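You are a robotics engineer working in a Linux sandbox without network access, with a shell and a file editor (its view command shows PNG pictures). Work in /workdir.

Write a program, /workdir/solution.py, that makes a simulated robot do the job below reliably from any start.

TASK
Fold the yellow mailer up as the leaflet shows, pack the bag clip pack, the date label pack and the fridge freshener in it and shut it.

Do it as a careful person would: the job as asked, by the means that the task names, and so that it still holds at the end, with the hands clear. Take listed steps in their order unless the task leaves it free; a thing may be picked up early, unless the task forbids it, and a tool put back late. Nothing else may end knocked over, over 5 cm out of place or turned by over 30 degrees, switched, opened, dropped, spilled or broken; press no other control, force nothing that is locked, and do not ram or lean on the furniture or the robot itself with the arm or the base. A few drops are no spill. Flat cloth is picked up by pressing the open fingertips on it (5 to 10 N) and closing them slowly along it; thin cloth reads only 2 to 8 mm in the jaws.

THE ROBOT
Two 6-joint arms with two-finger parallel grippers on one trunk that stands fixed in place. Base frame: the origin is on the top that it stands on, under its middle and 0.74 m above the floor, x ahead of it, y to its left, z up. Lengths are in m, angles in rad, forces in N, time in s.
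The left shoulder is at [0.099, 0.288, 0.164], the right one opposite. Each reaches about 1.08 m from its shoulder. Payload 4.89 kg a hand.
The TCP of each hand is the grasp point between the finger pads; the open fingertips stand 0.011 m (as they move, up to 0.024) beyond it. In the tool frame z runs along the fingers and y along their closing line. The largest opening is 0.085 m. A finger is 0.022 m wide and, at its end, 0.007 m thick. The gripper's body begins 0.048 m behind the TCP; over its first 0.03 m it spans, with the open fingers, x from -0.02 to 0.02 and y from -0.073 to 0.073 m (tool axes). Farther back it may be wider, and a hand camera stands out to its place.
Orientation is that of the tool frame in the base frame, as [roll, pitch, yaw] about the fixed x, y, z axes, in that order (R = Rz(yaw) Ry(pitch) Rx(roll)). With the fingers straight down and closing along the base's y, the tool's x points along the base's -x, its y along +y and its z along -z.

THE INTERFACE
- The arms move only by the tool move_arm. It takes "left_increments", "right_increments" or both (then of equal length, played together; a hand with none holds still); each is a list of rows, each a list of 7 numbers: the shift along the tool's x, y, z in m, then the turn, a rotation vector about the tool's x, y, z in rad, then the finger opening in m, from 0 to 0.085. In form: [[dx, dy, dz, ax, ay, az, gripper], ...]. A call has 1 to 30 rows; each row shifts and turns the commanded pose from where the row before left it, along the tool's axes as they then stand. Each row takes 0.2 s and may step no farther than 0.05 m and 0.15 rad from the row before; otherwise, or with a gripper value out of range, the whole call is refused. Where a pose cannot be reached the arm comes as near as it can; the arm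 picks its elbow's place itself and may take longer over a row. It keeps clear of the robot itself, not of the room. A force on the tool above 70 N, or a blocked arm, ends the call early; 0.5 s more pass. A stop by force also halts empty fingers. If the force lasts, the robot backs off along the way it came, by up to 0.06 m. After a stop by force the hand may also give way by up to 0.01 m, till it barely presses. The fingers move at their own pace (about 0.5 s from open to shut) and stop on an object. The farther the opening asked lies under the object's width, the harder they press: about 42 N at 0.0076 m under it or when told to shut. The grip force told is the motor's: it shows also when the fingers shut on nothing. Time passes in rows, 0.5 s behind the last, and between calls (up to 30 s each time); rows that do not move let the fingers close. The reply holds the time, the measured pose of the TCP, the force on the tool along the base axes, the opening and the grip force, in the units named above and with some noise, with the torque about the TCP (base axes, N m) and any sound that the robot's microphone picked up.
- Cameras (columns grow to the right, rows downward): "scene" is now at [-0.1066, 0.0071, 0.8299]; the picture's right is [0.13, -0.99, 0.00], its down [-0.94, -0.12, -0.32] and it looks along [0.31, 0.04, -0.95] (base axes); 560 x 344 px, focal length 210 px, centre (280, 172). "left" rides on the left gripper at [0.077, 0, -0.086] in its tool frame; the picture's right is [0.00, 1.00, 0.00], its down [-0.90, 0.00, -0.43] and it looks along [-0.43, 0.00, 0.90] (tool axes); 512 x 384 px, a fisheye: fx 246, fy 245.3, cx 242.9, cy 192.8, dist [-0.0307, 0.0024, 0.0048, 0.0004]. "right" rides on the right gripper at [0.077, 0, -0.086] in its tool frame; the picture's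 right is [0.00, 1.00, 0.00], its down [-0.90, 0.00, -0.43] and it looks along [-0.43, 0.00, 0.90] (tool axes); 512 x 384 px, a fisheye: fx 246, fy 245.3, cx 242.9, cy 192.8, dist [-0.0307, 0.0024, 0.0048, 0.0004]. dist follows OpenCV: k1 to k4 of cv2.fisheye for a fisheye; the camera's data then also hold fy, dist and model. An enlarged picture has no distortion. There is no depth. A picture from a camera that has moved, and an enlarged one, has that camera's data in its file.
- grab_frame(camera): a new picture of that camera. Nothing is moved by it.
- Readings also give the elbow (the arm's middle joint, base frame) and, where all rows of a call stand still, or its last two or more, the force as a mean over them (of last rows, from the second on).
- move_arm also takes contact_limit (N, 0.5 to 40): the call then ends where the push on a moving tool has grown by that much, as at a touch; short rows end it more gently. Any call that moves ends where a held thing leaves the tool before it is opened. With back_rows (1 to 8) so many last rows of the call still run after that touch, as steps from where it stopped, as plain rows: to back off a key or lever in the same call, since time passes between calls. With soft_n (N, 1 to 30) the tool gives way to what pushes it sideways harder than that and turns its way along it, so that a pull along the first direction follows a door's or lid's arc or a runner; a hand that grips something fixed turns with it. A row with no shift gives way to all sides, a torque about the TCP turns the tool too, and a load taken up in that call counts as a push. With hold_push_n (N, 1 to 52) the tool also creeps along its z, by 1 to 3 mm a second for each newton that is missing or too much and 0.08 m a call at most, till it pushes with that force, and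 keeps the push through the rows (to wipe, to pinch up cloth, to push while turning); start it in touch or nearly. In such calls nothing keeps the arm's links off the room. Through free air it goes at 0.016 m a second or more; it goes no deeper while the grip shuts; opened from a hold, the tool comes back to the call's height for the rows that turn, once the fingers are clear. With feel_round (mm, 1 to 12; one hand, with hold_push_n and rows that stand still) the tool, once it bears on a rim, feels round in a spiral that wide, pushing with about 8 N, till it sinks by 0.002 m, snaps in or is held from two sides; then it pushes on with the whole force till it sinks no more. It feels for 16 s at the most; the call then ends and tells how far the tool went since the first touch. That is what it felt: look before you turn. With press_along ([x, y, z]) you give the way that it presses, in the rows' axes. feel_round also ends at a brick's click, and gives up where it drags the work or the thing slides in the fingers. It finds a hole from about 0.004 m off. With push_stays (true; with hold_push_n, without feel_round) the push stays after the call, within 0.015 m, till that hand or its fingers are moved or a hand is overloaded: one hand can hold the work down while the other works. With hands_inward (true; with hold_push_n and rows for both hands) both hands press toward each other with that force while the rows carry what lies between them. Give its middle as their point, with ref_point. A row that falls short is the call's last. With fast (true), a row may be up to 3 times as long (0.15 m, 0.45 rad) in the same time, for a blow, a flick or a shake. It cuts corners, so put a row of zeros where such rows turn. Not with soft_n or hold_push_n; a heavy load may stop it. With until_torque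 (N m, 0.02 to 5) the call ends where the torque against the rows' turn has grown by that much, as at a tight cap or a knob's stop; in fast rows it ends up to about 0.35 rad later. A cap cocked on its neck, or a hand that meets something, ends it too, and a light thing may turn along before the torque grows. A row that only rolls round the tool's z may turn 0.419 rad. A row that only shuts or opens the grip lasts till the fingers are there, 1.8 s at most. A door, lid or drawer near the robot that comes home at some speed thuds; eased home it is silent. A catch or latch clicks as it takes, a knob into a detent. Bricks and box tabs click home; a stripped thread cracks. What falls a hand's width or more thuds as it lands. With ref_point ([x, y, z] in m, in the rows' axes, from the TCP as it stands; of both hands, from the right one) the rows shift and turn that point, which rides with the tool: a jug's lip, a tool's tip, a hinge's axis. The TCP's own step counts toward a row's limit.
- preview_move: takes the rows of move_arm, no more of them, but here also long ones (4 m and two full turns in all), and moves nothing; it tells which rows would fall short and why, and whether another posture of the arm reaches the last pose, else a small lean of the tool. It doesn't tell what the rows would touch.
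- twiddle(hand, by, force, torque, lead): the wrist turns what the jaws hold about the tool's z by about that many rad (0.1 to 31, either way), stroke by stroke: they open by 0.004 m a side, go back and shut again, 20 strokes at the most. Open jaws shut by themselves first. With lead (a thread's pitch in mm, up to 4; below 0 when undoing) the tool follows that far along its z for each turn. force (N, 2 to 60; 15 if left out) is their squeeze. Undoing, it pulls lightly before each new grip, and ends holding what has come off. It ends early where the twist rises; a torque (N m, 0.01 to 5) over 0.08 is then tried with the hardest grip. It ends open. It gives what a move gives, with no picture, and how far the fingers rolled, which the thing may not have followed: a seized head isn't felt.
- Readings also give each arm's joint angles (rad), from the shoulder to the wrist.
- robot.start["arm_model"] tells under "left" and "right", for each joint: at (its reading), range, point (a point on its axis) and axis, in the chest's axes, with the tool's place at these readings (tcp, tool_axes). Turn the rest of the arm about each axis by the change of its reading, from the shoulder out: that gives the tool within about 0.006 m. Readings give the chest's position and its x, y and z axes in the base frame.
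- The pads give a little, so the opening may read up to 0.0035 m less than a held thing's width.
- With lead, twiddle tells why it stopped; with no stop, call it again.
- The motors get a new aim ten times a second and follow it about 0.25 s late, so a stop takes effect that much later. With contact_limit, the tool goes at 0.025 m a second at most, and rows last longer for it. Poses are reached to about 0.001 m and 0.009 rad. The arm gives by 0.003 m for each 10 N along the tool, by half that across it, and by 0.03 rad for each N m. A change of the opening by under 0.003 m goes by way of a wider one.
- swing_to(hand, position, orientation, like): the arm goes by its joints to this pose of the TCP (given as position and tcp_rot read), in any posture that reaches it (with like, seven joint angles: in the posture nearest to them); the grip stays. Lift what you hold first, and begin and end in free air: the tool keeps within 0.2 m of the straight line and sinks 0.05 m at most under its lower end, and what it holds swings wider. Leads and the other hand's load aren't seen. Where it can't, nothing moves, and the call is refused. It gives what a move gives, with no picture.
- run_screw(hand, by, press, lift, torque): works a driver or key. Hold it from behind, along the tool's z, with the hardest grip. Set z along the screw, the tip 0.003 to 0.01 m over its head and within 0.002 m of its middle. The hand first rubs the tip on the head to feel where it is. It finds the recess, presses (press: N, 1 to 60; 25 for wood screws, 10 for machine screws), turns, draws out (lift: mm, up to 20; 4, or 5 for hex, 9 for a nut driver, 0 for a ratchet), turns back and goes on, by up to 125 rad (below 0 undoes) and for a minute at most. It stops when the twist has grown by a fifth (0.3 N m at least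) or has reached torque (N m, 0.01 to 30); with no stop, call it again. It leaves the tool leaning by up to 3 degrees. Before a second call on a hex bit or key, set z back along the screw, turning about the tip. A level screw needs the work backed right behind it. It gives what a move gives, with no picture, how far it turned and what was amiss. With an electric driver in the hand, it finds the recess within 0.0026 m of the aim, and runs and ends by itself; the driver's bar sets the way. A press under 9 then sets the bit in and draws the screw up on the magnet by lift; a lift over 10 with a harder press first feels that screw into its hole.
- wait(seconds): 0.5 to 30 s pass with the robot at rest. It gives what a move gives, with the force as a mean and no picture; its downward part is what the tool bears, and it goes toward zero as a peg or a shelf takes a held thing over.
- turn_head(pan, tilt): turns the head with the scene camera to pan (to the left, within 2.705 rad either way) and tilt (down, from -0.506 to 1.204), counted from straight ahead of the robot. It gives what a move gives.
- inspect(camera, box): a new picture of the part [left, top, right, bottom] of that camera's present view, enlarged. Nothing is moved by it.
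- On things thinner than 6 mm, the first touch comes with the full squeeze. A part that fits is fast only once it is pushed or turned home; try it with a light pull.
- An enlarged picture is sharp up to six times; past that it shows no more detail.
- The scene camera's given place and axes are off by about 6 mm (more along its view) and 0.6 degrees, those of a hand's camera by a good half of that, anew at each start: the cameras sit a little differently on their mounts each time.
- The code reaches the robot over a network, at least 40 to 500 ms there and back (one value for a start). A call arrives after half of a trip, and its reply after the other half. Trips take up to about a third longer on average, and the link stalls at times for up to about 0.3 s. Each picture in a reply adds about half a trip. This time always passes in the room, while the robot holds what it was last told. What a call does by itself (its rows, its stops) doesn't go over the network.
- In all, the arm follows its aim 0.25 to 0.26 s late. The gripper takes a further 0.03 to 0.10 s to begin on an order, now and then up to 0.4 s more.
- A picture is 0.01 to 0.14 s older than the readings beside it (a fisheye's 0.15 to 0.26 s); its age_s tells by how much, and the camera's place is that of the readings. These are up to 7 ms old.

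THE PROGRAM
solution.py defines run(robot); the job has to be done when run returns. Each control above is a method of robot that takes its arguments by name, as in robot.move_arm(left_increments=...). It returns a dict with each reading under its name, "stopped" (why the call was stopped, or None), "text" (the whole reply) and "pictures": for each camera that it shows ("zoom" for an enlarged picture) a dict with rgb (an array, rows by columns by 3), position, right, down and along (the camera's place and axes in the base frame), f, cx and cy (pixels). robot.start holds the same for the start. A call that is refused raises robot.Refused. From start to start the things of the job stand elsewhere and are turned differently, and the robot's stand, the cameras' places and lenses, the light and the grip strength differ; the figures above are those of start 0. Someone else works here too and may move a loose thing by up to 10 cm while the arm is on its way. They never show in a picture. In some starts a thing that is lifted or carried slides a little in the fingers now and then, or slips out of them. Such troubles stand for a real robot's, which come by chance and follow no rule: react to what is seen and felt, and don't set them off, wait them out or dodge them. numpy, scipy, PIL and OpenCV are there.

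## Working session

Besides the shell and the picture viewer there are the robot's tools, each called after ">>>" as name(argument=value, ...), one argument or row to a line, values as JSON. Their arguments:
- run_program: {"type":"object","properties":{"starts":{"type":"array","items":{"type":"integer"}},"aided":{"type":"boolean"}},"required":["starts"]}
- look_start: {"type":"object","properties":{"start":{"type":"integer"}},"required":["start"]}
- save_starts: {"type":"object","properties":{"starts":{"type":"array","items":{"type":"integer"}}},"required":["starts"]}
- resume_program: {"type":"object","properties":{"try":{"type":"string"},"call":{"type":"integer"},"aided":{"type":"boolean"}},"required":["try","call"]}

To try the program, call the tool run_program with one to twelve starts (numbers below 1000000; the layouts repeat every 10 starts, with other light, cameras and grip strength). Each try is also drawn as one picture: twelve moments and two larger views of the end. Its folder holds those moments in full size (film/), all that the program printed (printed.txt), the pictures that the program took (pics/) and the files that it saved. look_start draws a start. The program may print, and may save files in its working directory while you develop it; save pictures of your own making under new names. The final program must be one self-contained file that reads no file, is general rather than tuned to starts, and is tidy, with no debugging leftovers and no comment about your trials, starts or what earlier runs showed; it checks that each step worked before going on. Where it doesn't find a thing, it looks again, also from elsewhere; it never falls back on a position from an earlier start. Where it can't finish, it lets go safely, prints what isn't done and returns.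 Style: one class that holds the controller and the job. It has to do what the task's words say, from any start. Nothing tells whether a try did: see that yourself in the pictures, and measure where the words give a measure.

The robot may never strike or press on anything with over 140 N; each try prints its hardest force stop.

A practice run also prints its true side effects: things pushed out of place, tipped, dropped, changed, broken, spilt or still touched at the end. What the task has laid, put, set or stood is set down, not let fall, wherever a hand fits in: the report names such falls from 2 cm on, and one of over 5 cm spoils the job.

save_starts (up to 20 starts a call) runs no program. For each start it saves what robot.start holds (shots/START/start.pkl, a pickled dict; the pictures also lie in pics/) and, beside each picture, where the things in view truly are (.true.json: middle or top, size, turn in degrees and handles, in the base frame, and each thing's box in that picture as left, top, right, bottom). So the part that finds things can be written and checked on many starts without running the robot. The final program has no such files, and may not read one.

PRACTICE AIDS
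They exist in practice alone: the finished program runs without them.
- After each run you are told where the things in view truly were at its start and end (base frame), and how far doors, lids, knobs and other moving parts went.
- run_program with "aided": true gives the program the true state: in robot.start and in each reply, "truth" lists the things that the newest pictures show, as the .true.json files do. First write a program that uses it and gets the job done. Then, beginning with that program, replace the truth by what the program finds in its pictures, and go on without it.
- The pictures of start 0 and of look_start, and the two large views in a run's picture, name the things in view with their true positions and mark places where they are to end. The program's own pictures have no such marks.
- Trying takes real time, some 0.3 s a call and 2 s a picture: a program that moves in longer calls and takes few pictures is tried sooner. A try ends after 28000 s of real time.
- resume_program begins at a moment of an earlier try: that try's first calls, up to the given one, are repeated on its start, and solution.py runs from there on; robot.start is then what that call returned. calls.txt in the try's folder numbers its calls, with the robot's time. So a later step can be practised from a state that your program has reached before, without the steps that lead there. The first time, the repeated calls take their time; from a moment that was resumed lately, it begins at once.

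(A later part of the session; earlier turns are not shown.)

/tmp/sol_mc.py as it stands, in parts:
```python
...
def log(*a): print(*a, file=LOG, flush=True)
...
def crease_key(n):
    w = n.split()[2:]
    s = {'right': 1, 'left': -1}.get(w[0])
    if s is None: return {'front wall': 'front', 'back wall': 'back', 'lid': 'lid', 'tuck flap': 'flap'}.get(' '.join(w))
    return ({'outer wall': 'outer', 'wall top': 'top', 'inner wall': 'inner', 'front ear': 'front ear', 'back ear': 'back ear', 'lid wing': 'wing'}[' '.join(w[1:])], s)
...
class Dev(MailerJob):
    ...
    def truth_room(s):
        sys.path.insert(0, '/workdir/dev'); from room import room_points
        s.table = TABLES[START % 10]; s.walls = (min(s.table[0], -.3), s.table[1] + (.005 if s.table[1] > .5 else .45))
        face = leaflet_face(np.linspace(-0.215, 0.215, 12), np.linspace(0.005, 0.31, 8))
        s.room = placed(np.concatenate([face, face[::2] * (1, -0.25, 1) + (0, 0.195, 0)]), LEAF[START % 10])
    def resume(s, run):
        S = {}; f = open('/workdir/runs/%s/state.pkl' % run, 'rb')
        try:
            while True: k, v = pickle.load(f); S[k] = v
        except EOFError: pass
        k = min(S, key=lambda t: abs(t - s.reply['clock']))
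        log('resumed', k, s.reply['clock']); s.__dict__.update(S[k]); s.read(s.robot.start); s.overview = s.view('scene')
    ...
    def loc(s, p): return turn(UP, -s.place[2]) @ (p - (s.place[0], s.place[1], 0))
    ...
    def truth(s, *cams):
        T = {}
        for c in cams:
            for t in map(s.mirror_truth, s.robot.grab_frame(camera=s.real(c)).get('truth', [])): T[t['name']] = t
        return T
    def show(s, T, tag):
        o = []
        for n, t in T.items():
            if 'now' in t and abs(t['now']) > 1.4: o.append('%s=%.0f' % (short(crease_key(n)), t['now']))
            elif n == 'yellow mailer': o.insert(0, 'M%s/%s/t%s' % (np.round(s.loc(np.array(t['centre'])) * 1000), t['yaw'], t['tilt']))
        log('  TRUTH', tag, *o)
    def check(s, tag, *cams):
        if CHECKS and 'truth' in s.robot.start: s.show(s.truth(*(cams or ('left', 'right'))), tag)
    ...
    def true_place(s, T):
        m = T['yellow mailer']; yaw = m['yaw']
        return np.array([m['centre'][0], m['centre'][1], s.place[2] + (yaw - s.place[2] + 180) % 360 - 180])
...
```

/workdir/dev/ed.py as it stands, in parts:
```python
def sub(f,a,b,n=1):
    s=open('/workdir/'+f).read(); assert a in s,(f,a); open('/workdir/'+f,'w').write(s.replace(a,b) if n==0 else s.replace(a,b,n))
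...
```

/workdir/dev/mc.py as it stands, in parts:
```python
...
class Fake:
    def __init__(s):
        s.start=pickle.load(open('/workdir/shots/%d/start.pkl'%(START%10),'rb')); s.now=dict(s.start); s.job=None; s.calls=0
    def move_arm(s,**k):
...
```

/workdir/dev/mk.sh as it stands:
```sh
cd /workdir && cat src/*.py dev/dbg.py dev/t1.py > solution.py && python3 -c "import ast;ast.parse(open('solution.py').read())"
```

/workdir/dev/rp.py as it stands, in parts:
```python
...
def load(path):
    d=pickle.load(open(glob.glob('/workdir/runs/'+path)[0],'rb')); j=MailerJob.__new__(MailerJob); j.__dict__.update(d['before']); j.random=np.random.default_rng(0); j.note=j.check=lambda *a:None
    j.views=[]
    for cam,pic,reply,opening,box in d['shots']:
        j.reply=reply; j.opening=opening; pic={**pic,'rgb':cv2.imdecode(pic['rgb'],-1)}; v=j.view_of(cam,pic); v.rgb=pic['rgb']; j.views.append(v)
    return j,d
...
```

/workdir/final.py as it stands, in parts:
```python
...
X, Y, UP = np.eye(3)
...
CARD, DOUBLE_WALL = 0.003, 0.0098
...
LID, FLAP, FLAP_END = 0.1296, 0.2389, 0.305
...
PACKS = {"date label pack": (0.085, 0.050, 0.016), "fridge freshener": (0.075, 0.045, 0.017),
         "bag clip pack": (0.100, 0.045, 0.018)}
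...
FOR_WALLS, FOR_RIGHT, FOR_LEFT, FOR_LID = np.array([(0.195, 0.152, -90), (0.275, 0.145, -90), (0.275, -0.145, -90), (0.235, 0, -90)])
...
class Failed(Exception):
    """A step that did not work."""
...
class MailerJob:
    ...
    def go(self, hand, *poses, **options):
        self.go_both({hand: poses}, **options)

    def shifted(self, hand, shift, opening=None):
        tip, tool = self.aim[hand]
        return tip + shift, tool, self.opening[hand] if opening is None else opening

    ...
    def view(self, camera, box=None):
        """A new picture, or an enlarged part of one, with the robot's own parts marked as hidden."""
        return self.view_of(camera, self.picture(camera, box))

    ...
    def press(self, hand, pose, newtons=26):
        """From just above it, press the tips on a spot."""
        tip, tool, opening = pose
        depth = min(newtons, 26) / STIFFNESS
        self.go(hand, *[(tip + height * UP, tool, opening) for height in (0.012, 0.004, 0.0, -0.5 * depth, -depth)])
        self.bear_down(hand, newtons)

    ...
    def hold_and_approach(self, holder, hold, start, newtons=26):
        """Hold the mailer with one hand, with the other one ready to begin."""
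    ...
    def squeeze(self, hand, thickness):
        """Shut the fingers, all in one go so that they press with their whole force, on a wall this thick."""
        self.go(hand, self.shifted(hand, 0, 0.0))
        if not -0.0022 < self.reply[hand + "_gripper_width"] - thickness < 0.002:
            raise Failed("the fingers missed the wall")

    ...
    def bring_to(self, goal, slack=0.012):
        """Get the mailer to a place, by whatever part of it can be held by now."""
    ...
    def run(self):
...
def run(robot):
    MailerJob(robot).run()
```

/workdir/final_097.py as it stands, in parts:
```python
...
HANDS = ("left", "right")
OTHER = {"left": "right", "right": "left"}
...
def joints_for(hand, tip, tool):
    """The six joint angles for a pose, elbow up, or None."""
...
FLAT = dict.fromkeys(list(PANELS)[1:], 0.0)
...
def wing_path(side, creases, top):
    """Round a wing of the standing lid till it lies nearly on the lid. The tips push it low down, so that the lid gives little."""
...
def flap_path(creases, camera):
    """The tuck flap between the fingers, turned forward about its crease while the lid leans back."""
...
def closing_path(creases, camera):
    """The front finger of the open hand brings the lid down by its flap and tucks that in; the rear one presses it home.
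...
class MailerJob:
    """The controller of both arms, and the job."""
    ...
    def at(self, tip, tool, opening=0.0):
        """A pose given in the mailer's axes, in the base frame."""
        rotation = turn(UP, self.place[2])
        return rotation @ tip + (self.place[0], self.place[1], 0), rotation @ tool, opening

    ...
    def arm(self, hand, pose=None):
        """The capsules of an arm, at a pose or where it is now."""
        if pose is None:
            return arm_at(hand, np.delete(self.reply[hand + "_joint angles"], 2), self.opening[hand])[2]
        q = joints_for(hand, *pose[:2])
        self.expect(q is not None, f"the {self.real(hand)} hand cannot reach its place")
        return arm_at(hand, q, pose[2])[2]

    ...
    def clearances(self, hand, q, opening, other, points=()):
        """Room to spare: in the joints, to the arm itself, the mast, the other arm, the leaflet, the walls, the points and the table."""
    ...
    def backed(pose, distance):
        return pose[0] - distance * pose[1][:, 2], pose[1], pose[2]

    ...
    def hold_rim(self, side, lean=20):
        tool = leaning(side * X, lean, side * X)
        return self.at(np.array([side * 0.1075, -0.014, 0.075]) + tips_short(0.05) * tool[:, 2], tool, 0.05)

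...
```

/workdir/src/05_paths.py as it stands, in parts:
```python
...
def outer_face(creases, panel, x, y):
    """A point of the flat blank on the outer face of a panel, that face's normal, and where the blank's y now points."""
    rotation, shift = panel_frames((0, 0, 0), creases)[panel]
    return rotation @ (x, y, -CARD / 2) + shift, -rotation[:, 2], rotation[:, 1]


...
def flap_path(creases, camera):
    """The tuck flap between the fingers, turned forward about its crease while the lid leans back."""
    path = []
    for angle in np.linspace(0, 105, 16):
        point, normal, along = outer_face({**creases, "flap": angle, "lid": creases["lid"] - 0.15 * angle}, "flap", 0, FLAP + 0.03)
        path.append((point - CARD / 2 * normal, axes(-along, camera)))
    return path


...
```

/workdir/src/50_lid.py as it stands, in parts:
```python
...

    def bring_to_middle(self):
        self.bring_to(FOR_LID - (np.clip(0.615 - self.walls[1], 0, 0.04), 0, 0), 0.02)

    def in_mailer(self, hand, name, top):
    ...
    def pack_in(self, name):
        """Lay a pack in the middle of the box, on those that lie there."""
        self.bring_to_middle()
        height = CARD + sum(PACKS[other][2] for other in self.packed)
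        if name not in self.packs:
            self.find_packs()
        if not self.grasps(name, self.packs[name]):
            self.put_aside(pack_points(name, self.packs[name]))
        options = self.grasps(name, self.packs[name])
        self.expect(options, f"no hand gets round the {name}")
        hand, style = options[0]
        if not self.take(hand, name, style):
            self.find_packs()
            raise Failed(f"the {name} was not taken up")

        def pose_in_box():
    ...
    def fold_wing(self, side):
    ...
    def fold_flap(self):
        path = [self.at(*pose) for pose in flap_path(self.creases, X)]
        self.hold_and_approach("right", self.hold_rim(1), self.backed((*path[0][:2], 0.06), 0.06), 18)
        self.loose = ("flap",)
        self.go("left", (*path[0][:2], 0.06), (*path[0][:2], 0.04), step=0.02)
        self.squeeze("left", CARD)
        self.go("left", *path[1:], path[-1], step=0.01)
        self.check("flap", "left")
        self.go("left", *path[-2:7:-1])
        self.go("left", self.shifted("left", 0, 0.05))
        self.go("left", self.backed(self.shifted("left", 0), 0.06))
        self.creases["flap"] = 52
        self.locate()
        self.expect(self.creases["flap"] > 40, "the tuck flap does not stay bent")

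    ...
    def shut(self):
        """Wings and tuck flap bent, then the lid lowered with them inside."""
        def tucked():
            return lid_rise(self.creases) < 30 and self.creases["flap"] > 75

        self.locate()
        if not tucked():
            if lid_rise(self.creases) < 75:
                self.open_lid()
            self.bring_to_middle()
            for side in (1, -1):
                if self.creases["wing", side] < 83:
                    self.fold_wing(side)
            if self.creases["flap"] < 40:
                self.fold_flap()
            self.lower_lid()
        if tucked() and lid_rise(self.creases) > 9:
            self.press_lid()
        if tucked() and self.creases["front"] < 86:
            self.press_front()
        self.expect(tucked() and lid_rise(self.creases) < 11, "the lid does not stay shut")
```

```bash
cd /workdir && cat > /tmp/cl.py <<'EOF'
import sys,pickle,numpy as np
sys.path.insert(0,'/workdir')
from final_097 import *
class R: start=pickle.load(open('/workdir/shots/7/start.pkl','rb'))
j=MailerJob(R); j.walls=(-.3,.585)
cr=dict(FLAT); cr.update(front=88,back=90,lid=-15)
def report(name,hand,poses,hold):
    out=[]
    other=j.arm(OTHER[hand],hold)
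    C=np.array([j.clearances(hand,joints_for(hand,*p[:2]),p[2],other) for p in poses]).min(0)
    return '%s m%4.0f o%4.0f w%4.0f |'%(name,C[2]*1000,C[3]*1000,C[5]*1000)
for lid in (-15,-22):
  cr['lid']=lid
  for x,y in ((.19,0),(.205,0),(.22,0),(.235,0),(.25,0),(.205,.04),(.22,.04),(.205,-.04)):
    j.place=np.array([x,y,-90.]); o=[]
    for side in (1,-1):
        p=[j.at(*q) for q in wing_path(side,cr,165)]; p=[j.backed(p[0],.05),j.backed(p[12],.06)]+p
        o.append(report('wing%+d'%side,HANDS[side>0],p,j.hold_rim(-side)))
    p=[j.at(*q) for q in flap_path(cr,X)]; o.append(report('flap','left',p+[j.backed(p[0],.06)],j.hold_rim(1)))
    p=[j.at(*q) for q in closing_path({**cr,'flap':52},-X)]; o.append(report('close','left',p+[j.backed(p[0],.04)],j.hold_rim(1)))
    print(lid,x,y,*o)
EOF
python3 /tmp/cl.py; grep -ah "WALLS" runs/08[2469]_start*7/log.txt | cut -c1-60 | uniq
```

```text
-15 0.19 0 wing+1 m 107 o 107 w  52 | wing-1 m 107 o 107 w  52 | flap m -41 o   5 w 158 | close m  -8 o  67 w  80 |
-15 0.205 0 wing+1 m 116 o 107 w  51 | wing-1 m 116 o 107 w  51 | flap m -26 o   5 w 154 | close m  -2 o  67 w  65 |
-15 0.22 0 wing+1 m 126 o 107 w  36 | wing-1 m 126 o 107 w  36 | flap m -11 o   5 w 142 | close m   8 o  67 w  50 |
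-15 0.235 0 wing+1 m 137 o 107 w  21 | wing-1 m 137 o 107 w  21 | flap m   3 o   5 w 128 | close m  20 o  67 w  35 |
-15 0.25 0 wing+1 m 148 o 107 w   6 | wing-1 m 148 o 107 w   6 | flap m  15 o   5 w 113 | close m  33 o  67 w  20 |
-15 0.205 0.04 wing+1 m 103 o 107 w  51 | wing-1 m 136 o 107 w  28 | flap m  -9 o   5 w 141 | close m  14 o  67 w  65 |
-15 0.22 0.04 wing+1 m 114 o 107 w  36 | wing-1 m 145 o 107 w  36 | flap m   2 o   5 w 143 | close m  21 o  67 w  50 |
-15 0.205 -0.04 wing+1 m 136 o 107 w  28 | wing-1 m 103 o 107 w  51 | flap m -27 o   5 w 145 | close m  14 o  67 w  65 |
-22 0.19 0 wing+1 m 126 o 113 w  31 | wing-1 m 126 o 113 w  31 | flap m -12 o   6 w 117 | close m  -8 o  67 w  46 |
-22 0.205 0 wing+1 m 136 o 113 w  16 | wing-1 m 136 o 113 w  16 | flap m   3 o   6 w 102 | close m  -2 o  67 w  31 |
-22 0.22 0 wing+1 m 146 o 113 w   1 | wing-1 m 146 o 113 w   1 | flap m  17 o   6 w  87 | close m   8 o  67 w  16 |
-22 0.235 0 wing+1 m 157 o 113 w -14 | wing-1 m 157 o 113 w -14 | flap m  32 o   6 w  72 | close m  20 o  67 w   1 |
-22 0.25 0 wing+1 m 169 o 113 w -29 | wing-1 m 169 o 113 w -29 | flap m  44 o   6 w  57 | close m  33 o  67 w -14 |
-22 0.205 0.04 wing+1 m 125 o 113 w  16 | wing-1 m 155 o 113 w  16 | flap m  14 o   6 w 102 | close m  14 o  67 w  31 |
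-22 0.22 0.04 wing+1 m 136 o 113 w   1 | wing-1 m 164 o 113 w   1 | flap m  27 o   6 w  87 | close m  21 o  67 w  16 |
-22 0.205 -0.04 wing+1 m 155 o 113 w  16 | wing-1 m 125 o 113 w  16 | flap m  -3 o   6 w  99 | close m  14 o  67 w  31 |
  WALLS [-0.12  0.59 -0.88  0.47] [-0.3  0.6] 0.4738 [ 0.362
  WALLS [-0.14  0.58 -0.89  0.48] [-0.3   0.59] 0.5052 [ 0.3
  WALLS [-0.14  0.58 -0.88  0.48] [-0.3   0.59] 0.5052 [ 0.3
```

```bash
cd /workdir && sed -i 's/for x,y in (.*):$/for x,y in ((.235,0),(.225,.02),(.215,.04),(.205,.06),(.195,.08),(.225,.03),(.215,.06),(.205,.08),(.195,.10),(.215,.08)):/; s/for lid in (-15,-22)/for lid in (-12,-17,-22)/' /tmp/cl.py && python3 /tmp/cl.py; for s in 80 81 82 83 84 85 86 87 88 89; do grep -a -A3 "fold_flap" runs/089_start$s/log.txt | grep -a SEEN | tail -1 | cut -c1-90; done; grep -ah "TRUTH flap\|TRUTH closing" runs/08[0-8]*/log.txt | cut -c1-200 | tail -8
```

```text
-12 0.235 0 wing+1 m 128 o 106 w  37 | wing-1 m 128 o 106 w  37 | flap m  -8 o   6 w 150 | close m  20 o  67 w  54 |
-12 0.225 0.02 wing+1 m 114 o 106 w  47 | wing-1 m 130 o 106 w  47 | flap m -14 o   6 w 156 | close m  15 o  67 w  64 |
-12 0.215 0.04 wing+1 m 101 o 106 w  57 | wing-1 m 134 o 106 w  26 | flap m -10 o   6 w 141 | close m  18 o  67 w  74 |
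-12 0.205 0.06 wing+1 m  91 o 106 w  67 | wing-1 m 141 o 106 w  -5 | flap m   2 o   6 w 126 | close m  28 o  67 w  84 |
-12 0.195 0.08 wing+1 m  83 o 106 w  77 | wing-1 m 151 o 106 w -37 | flap m  18 o   6 w 109 | close m  43 o  67 w  94 |
-12 0.225 0.03 wing+1 m 111 o 106 w  47 | wing-1 m 135 o 106 w  47 | flap m  -9 o   6 w 150 | close m  19 o  67 w  64 |
-12 0.215 0.06 wing+1 m  98 o 106 w  57 | wing-1 m 147 o 106 w   8 | flap m   6 o   6 w 129 | close m  32 o  67 w  74 |
-12 0.205 0.08 wing+1 m  90 o 106 w  67 | wing-1 m 155 o 106 w -24 | flap m  20 o   6 w 112 | close m  45 o  67 w  84 |
-12 0.195 0.1 wing+1 m  84 o 106 w  77 | wing-1 m 139 o 106 w -51 | flap m  37 o   6 w  93 | close m  61 o  67 w  94 |
-12 0.215 0.08 wing+1 m  96 o 106 w  57 | wing-1 m 160 o 106 w -10 | flap m  24 o   6 w 115 | close m  49 o  67 w  74 |
-17 0.235 0 wing+1 m 143 o 109 w  11 | wing-1 m 143 o 109 w  11 | flap m  11 o   5 w 112 | close m  20 o  67 w  23 |
-17 0.225 0.02 wing+1 m 129 o 109 w  21 | wing-1 m 144 o 109 w  21 | flap m   5 o   5 w 122 | close m  15 o  67 w  33 |
-17 0.215 0.04 wing+1 m 117 o 109 w  31 | wing-1 m 148 o 109 w  31 | flap m   5 o   5 w 132 | close m  18 o  67 w  43 |
-17 0.205 0.06 wing+1 m 107 o 109 w  41 | wing-1 m 154 o 109 w  19 | flap m  12 o   5 w 130 | close m  28 o  67 w  53 |
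-17 0.195 0.08 wing+1 m  99 o 109 w  51 | wing-1 m 162 o 109 w  -9 | flap m  24 o   5 w 113 | close m  43 o  67 w  63 |
-17 0.225 0.03 wing+1 m 126 o 109 w  21 | wing-1 m 149 o 109 w  21 | flap m   8 o   5 w 122 | close m  19 o  67 w  33 |
-17 0.215 0.06 wing+1 m 114 o 109 w  31 | wing-1 m 159 o 109 w  31 | flap m  18 o   5 w 132 | close m  32 o  67 w  43 |
-17 0.205 0.08 wing+1 m 105 o 109 w  41 | wing-1 m 166 o 109 w   4 | flap m  28 o   5 w 116 | close m  45 o  67 w  53 |
-17 0.195 0.1 wing+1 m  99 o 109 w  51 | wing-1 m 152 o 109 w -23 | flap m  42 o   5 w  98 | close m  61 o  67 w  63 |
-17 0.215 0.08 wing+1 m 113 o 109 w  31 | wing-1 m 170 o 109 w  17 | flap m  33 o   5 w 120 | close m  49 o  67 w  43 |
-22 0.235 0 wing+1 m 157 o 113 w -14 | wing-1 m 157 o 113 w -14 | flap m  32 o   6 w  72 | close m  20 o  67 w   1 |
-22 0.225 0.02 wing+1 m 144 o 113 w  -4 | wing-1 m 158 o 113 w  -4 | flap m  25 o   6 w  82 | close m  15 o  67 w  11 |
-22 0.215 0.04 wing+1 m 132 o 113 w   6 | wing-1 m 161 o 113 w   6 | flap m  22 o   6 w  92 | close m  18 o  67 w  21 |
-22 0.205 0.06 wing+1 m 122 o 113 w  16 | wing-1 m 166 o 113 w  16 | flap m  26 o   6 w 102 | close m  28 o  67 w  31 |
-22 0.195 0.08 wing+1 m 114 o 113 w  26 | wing-1 m 174 o 113 w  18 | flap m  34 o   6 w 112 | close m  43 o  67 w  41 |
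-22 0.225 0.03 wing+1 m 141 o 113 w  -4 | wing-1 m 163 o 113 w  -4 | flap m  27 o   6 w  82 | close m  19 o  67 w  11 |
-22 0.215 0.06 wing+1 m 129 o 113 w   6 | wing-1 m 172 o 113 w   6 | flap m  33 o   6 w  92 | close m  32 o  67 w  21 |
-22 0.205 0.08 wing+1 m 121 o 113 w  16 | wing-1 m 176 o 113 w  16 | flap m  40 o   6 w 102 | close m  45 o  67 w  31 |
-22 0.195 0.1 wing+1 m 115 o 113 w  26 | wing-1 m 159 o 113 w   7 | flap m  51 o   6 w 103 | close m  61 o  67 w  41 |
-22 0.215 0.08 wing+1 m 128 o 113 w   6 | wing-1 m 176 o 113 w   6 | flap m  47 o   6 w  92 | close m  49 o  67 w  21 |
  SEEN [  0.2421   0.0021 -91.729 ] front=89 back=84 lid=-14 flap=50 Rout=91 Rtop=67 Rinn=
  SEEN [  0.2395   0.0017 -90.9421] front=89 back=84 lid=-15 flap=50 Rout=90 Rtop=84 Rinn=
  SEEN [  0.2438   0.0003 -90.3173] front=88 back=84 lid=-15 flap=51 Rout=90 Rtop=84 Rinn=
  SEEN [  0.2461   0.0031 -91.1284] front=89 back=84 lid=-15 flap=49 Rout=90 Rtop=82 Rinn=
  SEEN [  0.2388   0.0029 -90.1701] front=89 back=84 lid=-14 flap=50 Rout=91 Rtop=71 Rinn=
  SEEN [  0.2404   0.0015 -90.8612] front=89 back=84 lid=-16 flap=51 Rout=91 Rtop=85 Rinn=
  SEEN [  0.239   -0.0003 -90.7939] front=88 back=84 lid=-12 flap=52 Rout=91 Rtop=79 Rinn=
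  SEEN [  0.2104   0.0016 -90.5587] front=89 back=84 lid=-12 flap=52 Rout=91 Rtop=83 Rinn=
  SEEN [  0.2383  -0.0002 -89.7922] front=88 back=84 lid=-12 flap=51 Rout=91 Rtop=85 Rinn=
  SEEN [  0.2379  -0.0003 -88.4025] front=89 back=84 lid=-14 flap=51 Rout=91 Rtop=65 Rinn=
```

```bash
cd /workdir && cat > dev/e1.py <<'EOF'
from ed import *
sub('src/05_paths.py', '''    path = []
    for angle in np.linspace(0, 105, 16):
        point, normal, along = outer_face({**creases, "flap": angle, "lid": creases["lid"] - 0.15 * angle}, "flap", 0, FLAP + 0.03)
''', '''    path = []
    for angle, back in np.linspace((max(0, creases["flap"]), 0), (105, 16), 16):
        point, normal, along = outer_face({**creases, "flap": angle, "lid": creases["lid"] - back}, "flap", 0, FLAP + 0.03)
''')
sub('src/50_lid.py', '''    def bring_to_middle(self):
        self.bring_to(FOR_LID - (np.clip(0.615 - self.walls[1], 0, 0.04), 0, 0), 0.02)
''', '''    def bring_to_middle(self, aside=0.0):
        """A near wall keeps the box close to the mast. aside: how far it then stands to the left, for a wrist to pass the mast."""
        nearer = np.clip(0.615 - self.walls[1], 0, 0.04)
        self.bring_to(FOR_LID + (-nearer, aside * (nearer > 0.01), 0), 0.02)
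''')
sub('src/50_lid.py', '''self.creases["flap"] > 40, "the tuck''', '''self.creases["flap"] > 46, "the tuck''')
sub('src/50_lid.py', '''            self.bring_to_middle()
            for side in (1, -1):
                if self.creases["wing", side] < 83:
                    self.fold_wing(side)
            if self.creases["flap"] < 40:
''', '''            for side in (1, -1):
                if self.creases["wing", side] < 83:
                    self.bring_to_middle()
                    self.fold_wing(side)
            self.bring_to_middle(aside=0.07)
            if self.creases["flap"] < 46:
''')
EOF
(cd dev && python3 e1.py) && cat > dev/t1.py <<'EOF'


GUARD, CHECKS, UNTIL = False, True, 99
_ff = MailerJob.fold_flap
def cut_short(j):
    Dev.fold_flap = _ff
    path = [j.at(*pose) for pose in flap_path(j.creases, X)]
    j.hold_and_approach("right", j.hold_rim(1), j.backed((*path[0][:2], 0.06), 0.06), 18)
    j.loose = ("flap",)
    j.go("left", (*path[0][:2], 0.06), (*path[0][:2], 0.04), step=0.02)
    j.squeeze("left", CARD)
    j.go("left", *path[1:-1], path[-2], step=0.01)
    j.check("cut short", "left")
    raise Failed("forced")
Dev.fold_flap = cut_short
def main(j):
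    j.resume('089_start87'); j.run(); log("END", j.reply["clock"])
EOF
sh dev/mk.sh; grep -a "MARK 10" runs/089_start87/log.txt; grep -a -A60 "MARK 10" runs/089_start87/log.txt | grep -a "SEEN\|fold_wing" | cut -c1-150; awk '$2>850 && $2<900' runs/089_start87/calls.txt | tr '\n' ';'
```

```text
#### MARK 10 shut () clock 843.9
  SEEN [  0.2117   0.0013 -90.1916] front=88 back=90 lid=-15 flap=3 Rout=90 Rtop=83 Rinn=104 Rfe=90 Rbe=90 Lout=90 Ltop=77 Linn=101 Lfe=89 Lbe=90
861.4 fold_wing r [ 58  52 113] e [ 1.  -0.8 -0.2] F [ 1 -1  0] w0.0 H[ 0 -3 24] 
864.1 fold_wing r [142  47 169] e [-0.8  1.5 -1.2] F [0 0 0] w0.0 H[-1 -3 24] 
  SEEN [  0.21     0.0002 -90.8581] front=89 back=86 lid=-14 flap=3 Rout=90 Rtop=83 Rinn=104 Rfe=90 Rbe=90 Rwin=85 Lout=91 Ltop=77 Linn=101 Lfe=89 Lbe
888.8 fold_wing l [-57  60 113] e [-0.1 -0.8  0.4] F [-1 -1  1] w0.4 H[ 3 -3 24] 
891.4 fold_wing l [-141   56  170] e [ 1.3 -1.3 -0.6] F [ 0 -1  0] w0.4 H[ 3 -3 24] 
  SEEN [  0.2094   0.0008 -90.4645] front=89 back=85 lid=-13 flap=2 Rout=91 Rtop=83 Rinn=105 Rfe=90 Rbe=90 Rwin=85 Lout=90 Ltop=77 Linn=101 Lfe=89 Lbe
  SEEN [  0.2104   0.0016 -90.5587] front=89 back=84 lid=-12 flap=52 Rout=91 Rtop=83 Rinn=105 Rfe=90 Rbe=90 Rwin=86 Lout=90 Ltop=77 Linn=101 Lfe=89 Lb
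  SEEN [  0.2106   0.0023 -90.2273] front=88 back=92 lid=88 flap=88 Rout=90 Rtop=83 Rinn=105 Rfe=90 Rbe=90 Rwin=86 Lout=90 Ltop=77 Linn=101 Lfe=89 Lbe
485 850.9 s move_arm;486 851.0 s inspect;487 851.2 s grab_frame;488 851.5 s grab_frame;489 853.4 s move_arm;490 854.8 s move_arm;491 861.4 s move_arm;492 864.1 s move_arm;493 864.2 s inspect;494 864.5 s grab_frame;495 864.8 s grab_frame;496 866.9 s move_arm;497 867.7 s move_arm;498 872.7 s move_arm;499 878.1 s move_arm;500 878.2 s inspect;501 878.5 s grab_frame;502 878.8 s grab_frame;503 880.7 s move_arm;504 882.1 s move_arm;505 888.8 s move_arm;506 891.4 s move_arm;507 891.5 s inspect;508 891.8 s grab_frame;509 892.1 s grab_frame;510 897.8 s move_arm;511 899.9 s move_arm;
```

>>> resume_program(
  try="089_start87",
  call=506,
  aided=true,
)

```text
start 87: the program ran to its end; ended at 1013 s after 70 calls; force stops 2, the hardest at 70 N; side effects: none; picture: runs/098_start87/film.png
truly, at the start (base frame, m): yellow mailer middle [0.038, -0.175, 0.002], turned -93.0 degrees; bag clip pack middle [0.198, 0.066, 0.009], turned -108.0 degrees; yellow mailer inside top [0.042, -0.175, 0.003], turned -93.0 degrees; date label pack middle [0.177, 0.257, 0.008], turned 135.0 degrees; fridge freshener middle [-0.013, -0.657, 0.009], turned -106.0 degrees; mailer leaflet middle [0.343, -0.623, 0.133], turned -104.0 degrees; yellow mailer left lid wing middle [0.228, -0.067, 0.002], turned to 0.0 degrees (shut 90.0, open 0.0); yellow mailer tuck flap middle [0.309, -0.191, 0.002], turned to -0.0 degrees (shut 90.0, open 0.0); yellow mailer lid middle [0.222, -0.186, 0.002], turned to -0.0 degrees (shut 90.0, open 0.0); yellow mailer left back ear middle [0.137, -0.055, 0.002], turned to 0.0 degrees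 (shut 90.0, open 0.0); yellow mailer back wall middle [0.131, -0.18, 0.002], turned to -0.0 degrees (shut 90.0, open 0.0)
truly, at the end (base frame, m): mailer leaflet middle [0.343, -0.623, 0.133], turned -104.0 degrees; yellow mailer left wall top middle [0.204, 0.168, 0.075], turned to 84.4 degrees (shut 90.0, open 0.0)
truly, parts that move: yellow mailer left lid wing turns from 90 (shut) to 0 (open) degrees: 0 at the start, -20.7 to 171.8 on the way, 89.2 at the end; yellow mailer tuck flap turns from 90 (shut) to 0 (open) degrees: -0 at the start, -0 to 117.5 on the way, 90 at the end; yellow mailer lid turns from 90 (shut) to 0 (open) degrees: -0 at the start, -33.8 to 89.7 on the way, 89.7 at the end; yellow mailer left back ear turns from 90 (shut) to 0 (open) degrees: 0 at the start, -12.8 to 158.7 on the way, 89.5 at the end; yellow mailer back wall turns from 90 (shut) to 0 (open) degrees: -0 at the start, -0.2 to 143.9 on the way, 91 at the end; yellow mailer right lid wing turns from 90 (shut) to 0 (open) degrees: 0 at the start, 0 to 165.8 on the way, 89.2 at the end; yellow mailer left inner wall turns from 90 (shut) to 0 (open) degrees: 0 at the start, 0 to 138.8 on the way, 95 at the end; yellow mailer left wall top turns from 90 (shut) to 0 (open) degrees: 0 at the start, -1.1 to 86.2 on the way, 84.4 at the end
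The mailer is folded, packed and shut.
```

```bash
cd /workdir && cut -c1-210 runs/098_start87/log.txt
```

```text
resumed 891.4 891.4
#### MARK 10 shut () clock 891.4
  LOOK 1 locate clock 891.4 pics 3 cpu 0 share 0.77 err [ 0.5 -0.1 -0.5] Rinn+9 Ltop-8
  TRUTH locate M[-0. -1.  2.]/-90.0/t0 Rtop=83 Rout=90 Rinn=96 Rbe=90 Lwin=89 Rwin=86 front=90 Ltop=85 back=84 lid=-12 Lbe=90
894.3 release r [106 -14  73] e [ 0.3 -0.   1. ] F [ 1  0 -1] w56.9  
895.2 release r [106 -15 102] e [ 0.2 -1.  -0.4] F [-1  0  1] w56.9  
896.4 draw_back r [106 -15 143] e [-0.7  0.1  0.5] F [0 0 0] w56.9  
900.4 travel r [400 153 380] e [ 0.8 -0.9 -0.2] F [0 0 0] w56.9  
906.2 travel l [-51 -68  99] e [-1.4  1.  -0.8] F [0 0 0] w50.3  
  LOOK 2 confirm clock 906.2 pics 3 cpu 0 share 0.76 err [ 0.5 -0.1 -0.5] Ltop-8 Linn+6 Rinn+9
908.9 pinch_front l [-51 -57  44] e [-0.6 -0.3 -0.8] F [ 1 -1 -1] w35.3  
910.2 squeeze l [-51 -57  44] e [-0.2  0.1 -0.2] F [0 0 0] w2.9/23N  
912.4 lead l [-48 -57  45] e [ 1.7 -0.5  0.1] F [ 1  0 -2] w2.9/23N  
913.5 unpinch l [-48 -57  45] e [ 1.8 -0.4  0.1] F [0 0 0] w34.7  
914.7 unpinch l [-49 -58 111] e [-0.4 -1.4  1.2] F [0 0 0] w34.7  
  LOOK 3 locate clock 914.7 pics 3 cpu 1 share 0.82 err [ 1.  -0.3 -0.4] Ltop-8 Linn+6 lid-6 back+3
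  TRUTH locate M[-0. -1.  2.]/-90.0/t0 Ltop=85 front=90 Lfe=90 Lwin=89 Linn=94 Lout=90 Lbe=90 lid=-11 back=84 Rtop=83 Rfe=90
919.2 travel l [ -2 120 264] e [-1.6  0.4 -0.4] F [1 0 0] w60.1  
923.5 travel r [107 -12 102] e [ 0.3  2.4 -0.4] F [-1  0  0] w50.4  
  LOOK 4 confirm clock 923.5 pics 3 cpu 0 share 0.75 err [ 1.  -0.3 -0.4] flap+3 Rinn+9 lid-6 back+3 Ltop-8
926.2 press r [105 -15  71] e [-1.  -0.7  3.7] F [ 2 -2 10] w50.9/2N  
927.1 bear_down r [106 -14  71] e [-0.8 -0.3  5.7] F [ 1 -3 16] w51.7/4N  
929.2 cut_short l [  0 103 209] e [ 0.  -0.7  2.3] F [ 0  1 -1] w40.0 H[ 1 -2 15] 
930.2 squeeze l [  0 103 209] e [0.  0.  0.1] F [ 0 -1  0] w2.7/23N H[ 0 -2 16] 
933.9 cut_short l [  1  96 180] e [0.6 1.  1.6] F [-3  1  6] w3.4/23N H[ 0 -1 16] 
  TRUTH cut short M[-0. -1.  2.]/-90.0/t0 flap=98 Rtop=83 Rout=90 Rinn=96 lid=-26 Rbe=90 Rwin=86 Lwin=89 front=90 back=83 Ltop=85
  note RETRY forced ['shut', 'cut_short']
936.0 draw_back l [  1  95 180] e [0.6 0.3 2.5] F [0 0 2] w45.2 H[ 2 -2 16] 
937.4 release r [104 -16  73] e [-0.8 -1.2  0.1] F [-1  0 -1] w56.6  
938.2 release r [106 -15 103] e [1.8 0.2 0.2] F [1 0 0] w56.6 H[-2 -1  1] 
939.5 draw_back r [120 -16 138] e [ 0.  -0.3 -1.7] F [ 0  0 -1] w56.6  
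  LOOK 5 locate clock 939.5 pics 3 cpu 1 share 0.76 flap~0.5 err [ 0.7 -0.5 -0.4] Rinn+9 Ltop-8
  TRUTH locate M[-0. -1.  2.]/-90.0/t0 flap=65 lid=-10 Rwin=86 Rtop=83 Lwin=89 Rout=90 Rinn=96 Rbe=90 back=83 Ltop=85 front=90
  LOOK 6 locate clock 939.5 pics 3 cpu 0 share 0.74 err [ 0.8 -0.6 -0.5] Rinn+8 Ltop-8
  TRUTH locate M[-1. -1.  2.]/-90.0/t0 flap=65 lid=-10 Rwin=86 Rtop=83 Lwin=89 Rout=90 Rinn=96 Rbe=90 back=83 Ltop=85 front=90
  NOWAY left [0.301 0.067 0.178] [ 0.9  -0.01 -0.44] q [1.18 0.17 2.51 3.36 2.55 2.37] [ 49.  15.  39.  11. 433. 166.   5. 114.] other [ 0.19 -0.05  0.14]
  NOWAY left [0.32  0.066 0.213] [-0.59  0.   -0.81] q [ 0.46  0.16  1.67  1.25  1.31 -1.2 ] [193.  81. 187. 126. 467.  57.  37. 114.] other [ 0.19 -0.05  0.14]
  note RETRY there is no free way for the left hand ['shut', 'lower_lid', 'hold_and_approach', 'approach', 'travel', 'plan', 'plan']
949.4 draw_back r [133 -16 177] e [-1.3  0.6  1.3] F [-1  1  0] w56.6  
953.5 travel r [467 157 379] e [ 0.4  0.2 -0.6] F [ 1 -1  0] w56.6  
967.3 travel l [-333  151  377] e [ 0.8  0.7 -3.2] F [0 1 0] w44.8  
  LOOK 7 locate clock 967.3 pics 3 cpu 0 share 0.73 err [ 2.1 -0.1 -0.5] flap+9 Ltop-8
  TRUTH locate M[-0. -2.  2.]/-90.0/t0 Lwin=89 flap=51 Ltop=85 lid=-7 Lbe=90
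  LOOK 8 locate clock 967.3 pics 3 cpu 1 share 0.74 err [ 2.1 -0.2 -0.5] flap+9 Ltop-8
  TRUTH locate M[-0. -2.  2.]/-90.0/t0 Lwin=89 flap=51 Ltop=85 lid=-7 Lbe=90
973.6 travel l [ -1 108 216] e [-1.4 -0.7  1. ] F [0 0 0] w44.8  
978.0 travel r [104 -16 102] e [-2.6 -2.2 -0.1] F [-1  0  0] w49.5  
  LOOK 9 confirm clock 978.0 pics 3 cpu 1 share 0.65 err [ 2.1 -0.2 -0.5] flap+9 Rinn+8 Ltop-8
981.5 press r [107 -13  71] e [0.7 1.1 3.6] F [ 1 -1  6] w49.5  
982.4 bear_down r [107 -13  70] e [0.1 1.5 6.8] F [ 1 -2 13] w50.8/3N  
983.2 bear_down r [107 -13  70] e [0.3 1.2 8. ] F [ 1  0 16] w51.3/3N  
995.0 lower_lid l [  1 -61  67] e [ 0.7 -0.1  0.8] F [-1  2  1] w44.1 H[ 1 -2 15] 
  TRUTH closing M[-0. -4.  2.]/-90.0/t0 Rtop=83 flap=90 Rwin=89 front=89 Rout=90 Rinn=96 lid=90 Rbe=90 Lfe=90 Ltop=84 Lwin=89
1000.0 lower_lid l [  1 -61 167] e [ 1.  -0.7  1. ] F [0 1 0] w44.1 H[ 1 -2 16] 
1000.9 release r [107 -12  73] e [1.  0.8 1.1] F [-1  0  1] w55.8  
1002.1 release r [108 -10 175] e [0.6 1.4 1.7] F [0 0 0] w55.8  
  LOOK 10 locate clock 1002.1 pics 3 cpu 1 share 0.68 lid~0.5 flap~3.2 err [1.  0.4 0.1] lid-7 flap-8 Rwin-4 Rinn+8 Ltop-8 Linn+6
  TRUTH locate M[ 0. -1.  2.]/-90.0/t0 Rtop=83 lid=90 flap=90 Rwin=89 front=89 Rinn=96 Rout=90 Ltop=84 Rbe=90 Lwin=89 Lfe=90 Linn=95 back=91
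   (going on)
1008.9 travel r [469 154 381] e [ 0.6 -0.3  1.2] F [0 0 0] w55.8  
1008.9 travel r [469 154 381] e [ 0.6 -0.3  1.2] F [0 0 0] w55.8  
1013.0 travel l [-332  156  380] e [-0.4  0.4 -0.3] F [0 0 0] w44.1  
END 1013.0
```

```bash
cd /workdir && python3 - <<'EOF'
import glob,cv2,numpy as np
r='runs/097_start98797/pics/'
z=[r+n+'.png' for n in ('648_left','649_right','659_left','660_right','681_left','682_right','691_left','692_right')]
q=sorted(glob.glob('runs/098_start87/pics/*_[lr]*.png'),key=lambda p:int(p.split('/')[-1].split('_')[0]))
z+= [p for p in q if 'zoom' not in p][-16:][0:4]
ims=[]
for p in z:
    a=cv2.resize(cv2.imread(p),(400,300)); cv2.putText(a,p.split('/')[1][:3]+' '+p.split('/')[-1][:5],(2,20),0,0.7,(255,0,255),2); ims.append(a)
cv2.imwrite('pics/a.png',np.vstack([np.hstack(ims[i:i+4]) for i in range(0,12,4)]))
EOF
```

```text
(no output)
```

View /workdir/pics/a.png

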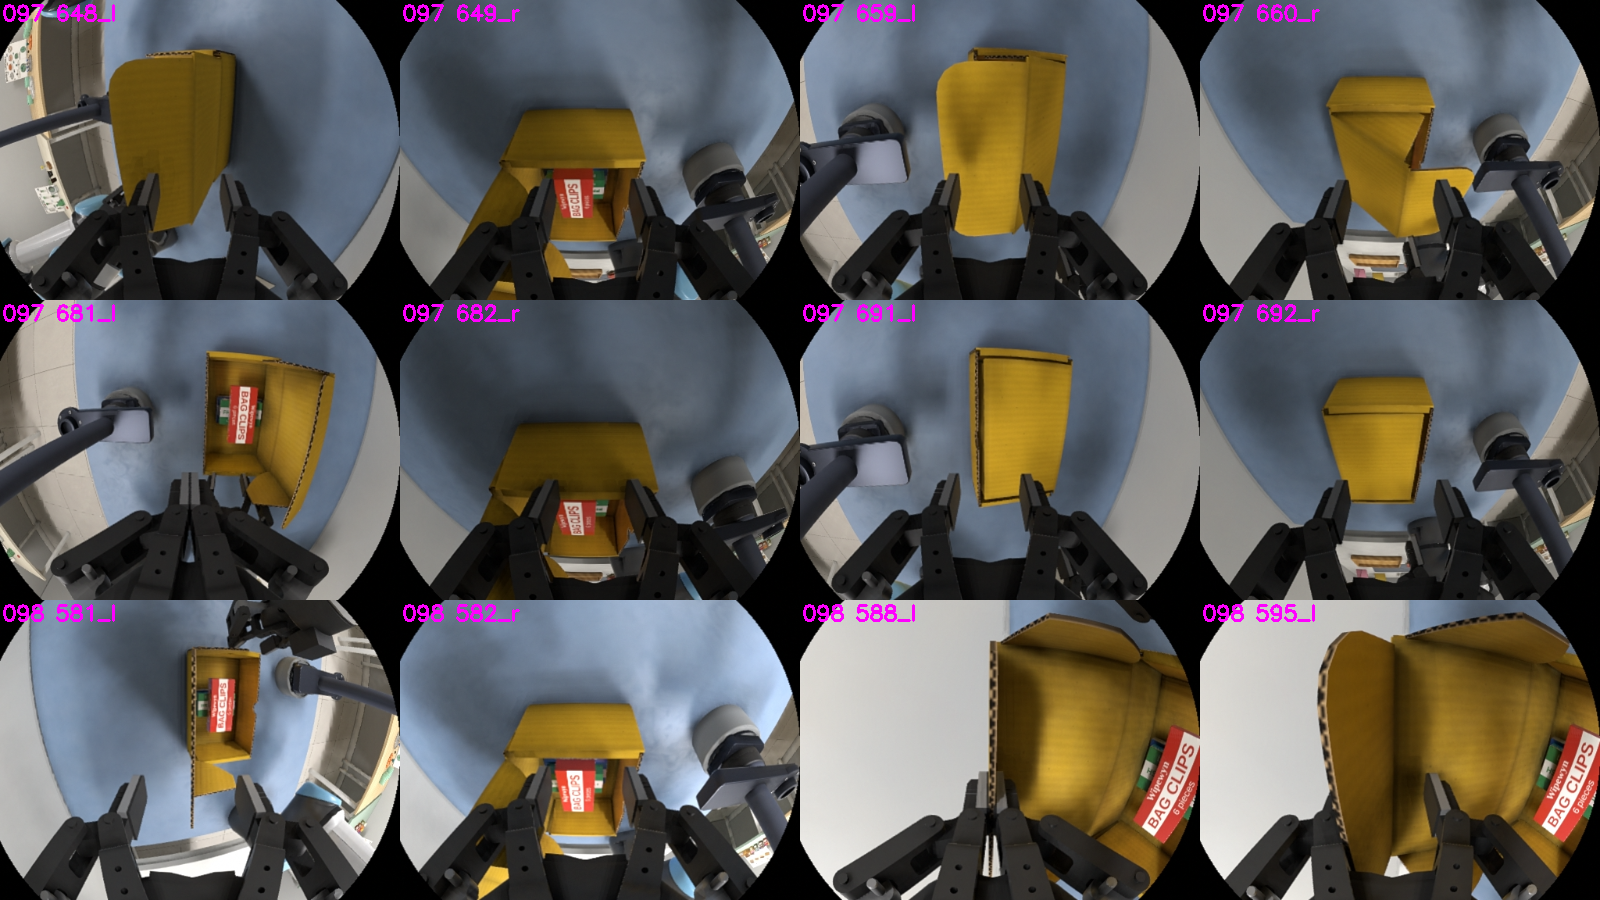

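```bash
cd /workdir && cat > dev/t1.py <<'EOF'


GUARD, CHECKS, UNTIL = False, True, 99
def setup(j):
    j.truth_room()
    j.overview = j.view('scene')
    T = j.truth('scene', 'left', 'right')
    j.place = np.array([0.2105, 0.008, -90.0])
    if 'yellow mailer' in T: j.place = j.true_place(T)
    j.creases.update(front=89, back=85, lid=-8, flap=50)
    for s in (1, -1):
        j.creases.update({('outer', s): 90, ('top', s): 82, ('inner', s): 98, ('front ear', s): 89, ('back ear', s): 90, ('wing', s): 87})
    for n, t in T.items():
        if 'now' in t: j.creases[crease_key(n)] = t['now']
    j.locked = [1, -1]; j.packed = list(PACKS)
    j.show(T, 'begin'); log(j.place)
def main(j):
    setup(j)
    path = [j.at(*pose) for pose in closing_path(j.creases, -X)]
    log('start vs hand', j.loc(j.backed(path[0], 0.04)[0]), j.loc(j.aim['left'][0]))
    j.press('right', j.hold_rim(1), 18)
    for i in range(0, len(path), 4):
        j.go('left', *path[i:i + 4], step=0.01); j.check('close %d' % i, 'left', 'right')
    j.go("left", j.shifted("left", 0.02 * UP), j.shifted("left", 0.10 * UP), step=0.005); j.check('end', 'left', 'right')
EOF
sh dev/mk.sh
```

```text
(no output)
```

>>> resume_program(
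  try="097_start98797",
  call=601,
  aided=true,
)

```text
start 98797: the program ran to its end; ended at 979 s after 49 calls; force stops 0; side effects: kit box right roll is still touched; picture: runs/099_start98797/film.png
truly, at the start (base frame, m): yellow mailer middle [0.038, -0.175, 0.002], turned -93.0 degrees; bag clip pack middle [0.198, 0.066, 0.009], turned -108.0 degrees; yellow mailer inside top [0.042, -0.175, 0.003], turned -93.0 degrees; date label pack middle [0.177, 0.257, 0.008], turned 135.0 degrees; fridge freshener middle [-0.013, -0.657, 0.009], turned -106.0 degrees; mailer leaflet middle [0.343, -0.623, 0.133], turned -104.0 degrees; yellow mailer tuck flap middle [0.309, -0.191, 0.002], turned to -0.0 degrees (shut 90.0, open 0.0); yellow mailer right lid wing middle [0.214, -0.305, 0.002], turned to 0.0 degrees (shut 90.0, open 0.0); yellow mailer left lid wing middle [0.228, -0.067, 0.002], turned to 0.0 degrees (shut 90.0, open 0.0); yellow mailer lid middle [0.222, -0.186, 0.002], turned to -0.0 degrees (shut 90.0, open 0.0); yellow mailer right back ear middle [0.122, -0.305, 0.002], turned to 0.0 degrees (shut 90.0, open 0.0); yellow mailer left back ear middle [0.137, -0.055, 0.002], turned to 0.0 degrees (shut 90.0, open 0.0)
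truly, at the end (base frame, m): yellow mailer middle [0.208, 0.008, 0.002], turned -88.0 degrees; yellow mailer right wall top middle [0.211, -0.092, 0.075], turned to 80.3 degrees (shut 90.0, open 0.0); yellow mailer right outer wall middle [0.211, -0.095, 0.038], turned to 89.7 degrees (shut 90.0, open 0.0); yellow mailer right inner wall middle [0.211, -0.088, 0.04], turned to 99.1 degrees (shut 90.0, open 0.0); yellow mailer lid middle [0.208, 0.008, 0.073], turned to 90.4 degrees (shut 90.0, open 0.0); yellow mailer tuck flap middle [0.154, 0.007, 0.039], turned to 89.3 degrees (shut 90.0, open 0.0); yellow mailer front wall middle [0.151, 0.007, 0.038], turned to 89.2 degrees (shut 90.0, open 0.0); yellow mailer back wall middle [0.264, 0.01, 0.038], turned to 91.0 degrees (shut 90.0, open 0.0); yellow mailer left wall top middle [0.206, 0.108, 0.075], turned to 82.0 degrees (shut 90.0, open 0.0); yellow mailer left lid wing middle [0.207, 0.101, 0.046], turned to 89.2 degrees (shut 90.0, open 0.0); yellow mailer left inner wall middle [0.206, 0.104, 0.04], turned to 97.4 degrees (shut 90.0, open 0.0); yellow mailer left outer wall middle [0.205, 0.112, 0.038], turned to 89.7 degrees (shut 90.0, open 0.0)
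truly, parts that move: yellow mailer tuck flap turns from 90 (shut) to 0 (open) degrees: -0 at the start, -0.1 to 116.3 on the way, 89.3 at the end; yellow mailer right lid wing turns from 90 (shut) to 0 (open) degrees: 0 at the start, 0 to 171.5 on the way, 89.2 at the end; yellow mailer left lid wing turns from 90 (shut) to 0 (open) degrees: 0 at the start, -20.9 to 171.1 on the way, 89.2 at the end; yellow mailer lid turns from 90 (shut) to 0 (open) degrees: -0 at the start, -35.5 to 90.4 on the way, 90.4 at the end; yellow mailer right back ear turns from 90 (shut) to 0 (open) degrees: 0 at the start, -12.3 to 153.7 on the way, 89.5 at the end; yellow mailer left back ear turns from 90 (shut) to 0 (open) degrees: 0 at the start, -12.3 to 154.9 on the way, 89.5 at the end; yellow mailer left inner wall turns from 90 (shut) to 0 (open) degrees: 0 at the start, 0 to 137.1 on the way, 97.4 at the end; yellow mailer left outer wall turns from 90 (shut) to 0 (open) degrees: -0 at the start, -0.1 to 90.5 on the way, 89.7 at the end
```

```bash
cd /workdir && sed 's/ [RL]\(top\|out\|inn\|fe\|be\)=[-0-9]*//g' runs/099_start98797/log.txt | cut -c1-210
```

```text
  TRUTH begin M[0. 0. 2.]/-90.0/t0 flap=49 Rwin=89 lid=-7 front=90 Lwin=88 back=83
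[  0.21    0.007 -90.   ]
start vs hand [-0.      0.115   0.2183] [-0.0001  0.1129  0.2145]
950.0 press r [105 -14  71] e [-1.2 -0.   3.8] F [1 0 7] w50.6  
950.8 bear_down r [105 -14  71] e [-1.1 -0.2  6.7] F [ 0  0 14] w51.2/3N  
951.5 bear_down r [105 -14  71] e [-1.2 -0.3  7.8] F [ 0 -1 16] w51.6/3N  
953.6 main l [ -1  72 190] e [-1.3  0.1  1.8] F [0 0 0] w44.7 H[ 0  0 17] 
  TRUTH close 0 M[0. 0. 2.]/-90.0/t0 flap=53 Rwin=89 lid=4 Lwin=88 front=90 back=83
955.2 main l [ -1  44 187] e [-0.8  0.9  1.2] F [1 1 0] w44.7 H[ 0 -2 16] 
  TRUTH close 4 M[0. 0. 2.]/-90.0/t0 flap=58 Rwin=89 lid=15 Lwin=88 front=90 back=83
956.9 main l [  0  11 167] e [ 0.4 -0.1  0.6] F [ 1 -1  2] w45.1 H[ 0 -1 16] 
  TRUTH close 8 M[0. 0. 2.]/-90.0/t0 flap=75 Rwin=89 lid=26 Lwin=88 front=90 back=87
958.5 main l [  0  -3 138] e [ 0.2 -0.8  0.3] F [ 1 -2  5] w45.8/2N H[ 0 -2 17] 
  TRUTH close 12 M[0. 0. 2.]/-90.0/t0 Rwin=89 flap=101 lid=41 Lwin=88 front=90 back=87
960.8 main l [  1  -6 120] e [ 1.   0.8 -0.8] F [-1 -1  4] w46.4/4N H[ 1 -1 16] 
  TRUTH close 16 M[0. 0. 2.]/-90.0/t0 flap=116 Rwin=89 lid=43 Lwin=88 front=90 back=87
962.3 main l [  1 -14 114] e [ 1.  -0.5  0.1] F [3 0 3] w44.1/3N H[ 0  0 16] 
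  TRUTH close 20 M[0. 0. 2.]/-90.0/t0 flap=116 Rwin=89 lid=46 Lwin=88 front=90 back=91
963.9 main l [  1 -21 105] e [ 0.9 -0.5 -0.5] F [2 0 3] w44.1/4N H[-1 -1 16] 
  TRUTH close 24 M[0. 0. 2.]/-90.0/t0 Rwin=89 flap=114 lid=54 front=90 Lwin=89 back=91
966.5 bear_down r [105 -14  71] e [-0.1 -0.2  3.8] F [-1  0 11] w51.2/3N H[-1  1  2] 
967.3 bear_down r [105 -14  70] e [-0.1 -0.1  5.1] F [ 0 -2 15] w51.2/3N  
   (going on)
968.0 main l [  1 -27  99] e [1.1 1.2 0.2] F [2 0 3] w44.1 H[ 1 -2 15] 
968.0 main l [  1 -27  99] e [1.1 1.2 0.2] F [2 0 3] w44.1 H[ 1 -2 15] 
  TRUTH close 28 M[-1. -1.  2.]/-89.0/t0 Rwin=89 flap=108 lid=60 front=90 Lwin=89 back=91
969.6 main l [  0 -42  93] e [-0.5 -0.   0.2] F [1 0 1] w44.1 H[ 0 -2 15] 
  TRUTH close 32 M[-1. -2.  2.]/-88.0/t0 Rwin=89 flap=105 lid=69 front=90 Lwin=89 back=91
971.2 main l [  0 -53  84] e [-0.5 -0.3 -0.4] F [0 0 2] w44.1 H[ 0 -3 16] 
  TRUTH close 36 M[-1. -2.  2.]/-88.0/t0 Rwin=89 flap=100 lid=78 front=90 Lwin=89 back=91
972.8 main l [  1 -59  72] e [ 0.9 -0.2 -0.3] F [1 1 1] w44.1 H[ 1 -2 15] 
  TRUTH close 40 M[-1. -2.  2.]/-88.0/t0 flap=93 Rwin=89 front=89 lid=86 Lwin=89 back=91
973.9 main l [  0 -60  67] e [-0.1  0.1  0.3] F [0 0 2] w44.1 H[ 0 -2 15] 
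  TRUTH close 44 M[-1. -2.  2.]/-88.0/t0 flap=89 front=89 Rwin=89 lid=90 Lwin=89 back=91
979.1 main l [  1 -59 165] e [ 0.5  2.1 -1. ] F [0 0 0] w44.2 H[ 1 -3 15] 
  TRUTH end M[-1. -2.  2.]/-88.0/t0 Rwin=89 lid=90 flap=89 front=89 back=91 Lwin=89
```

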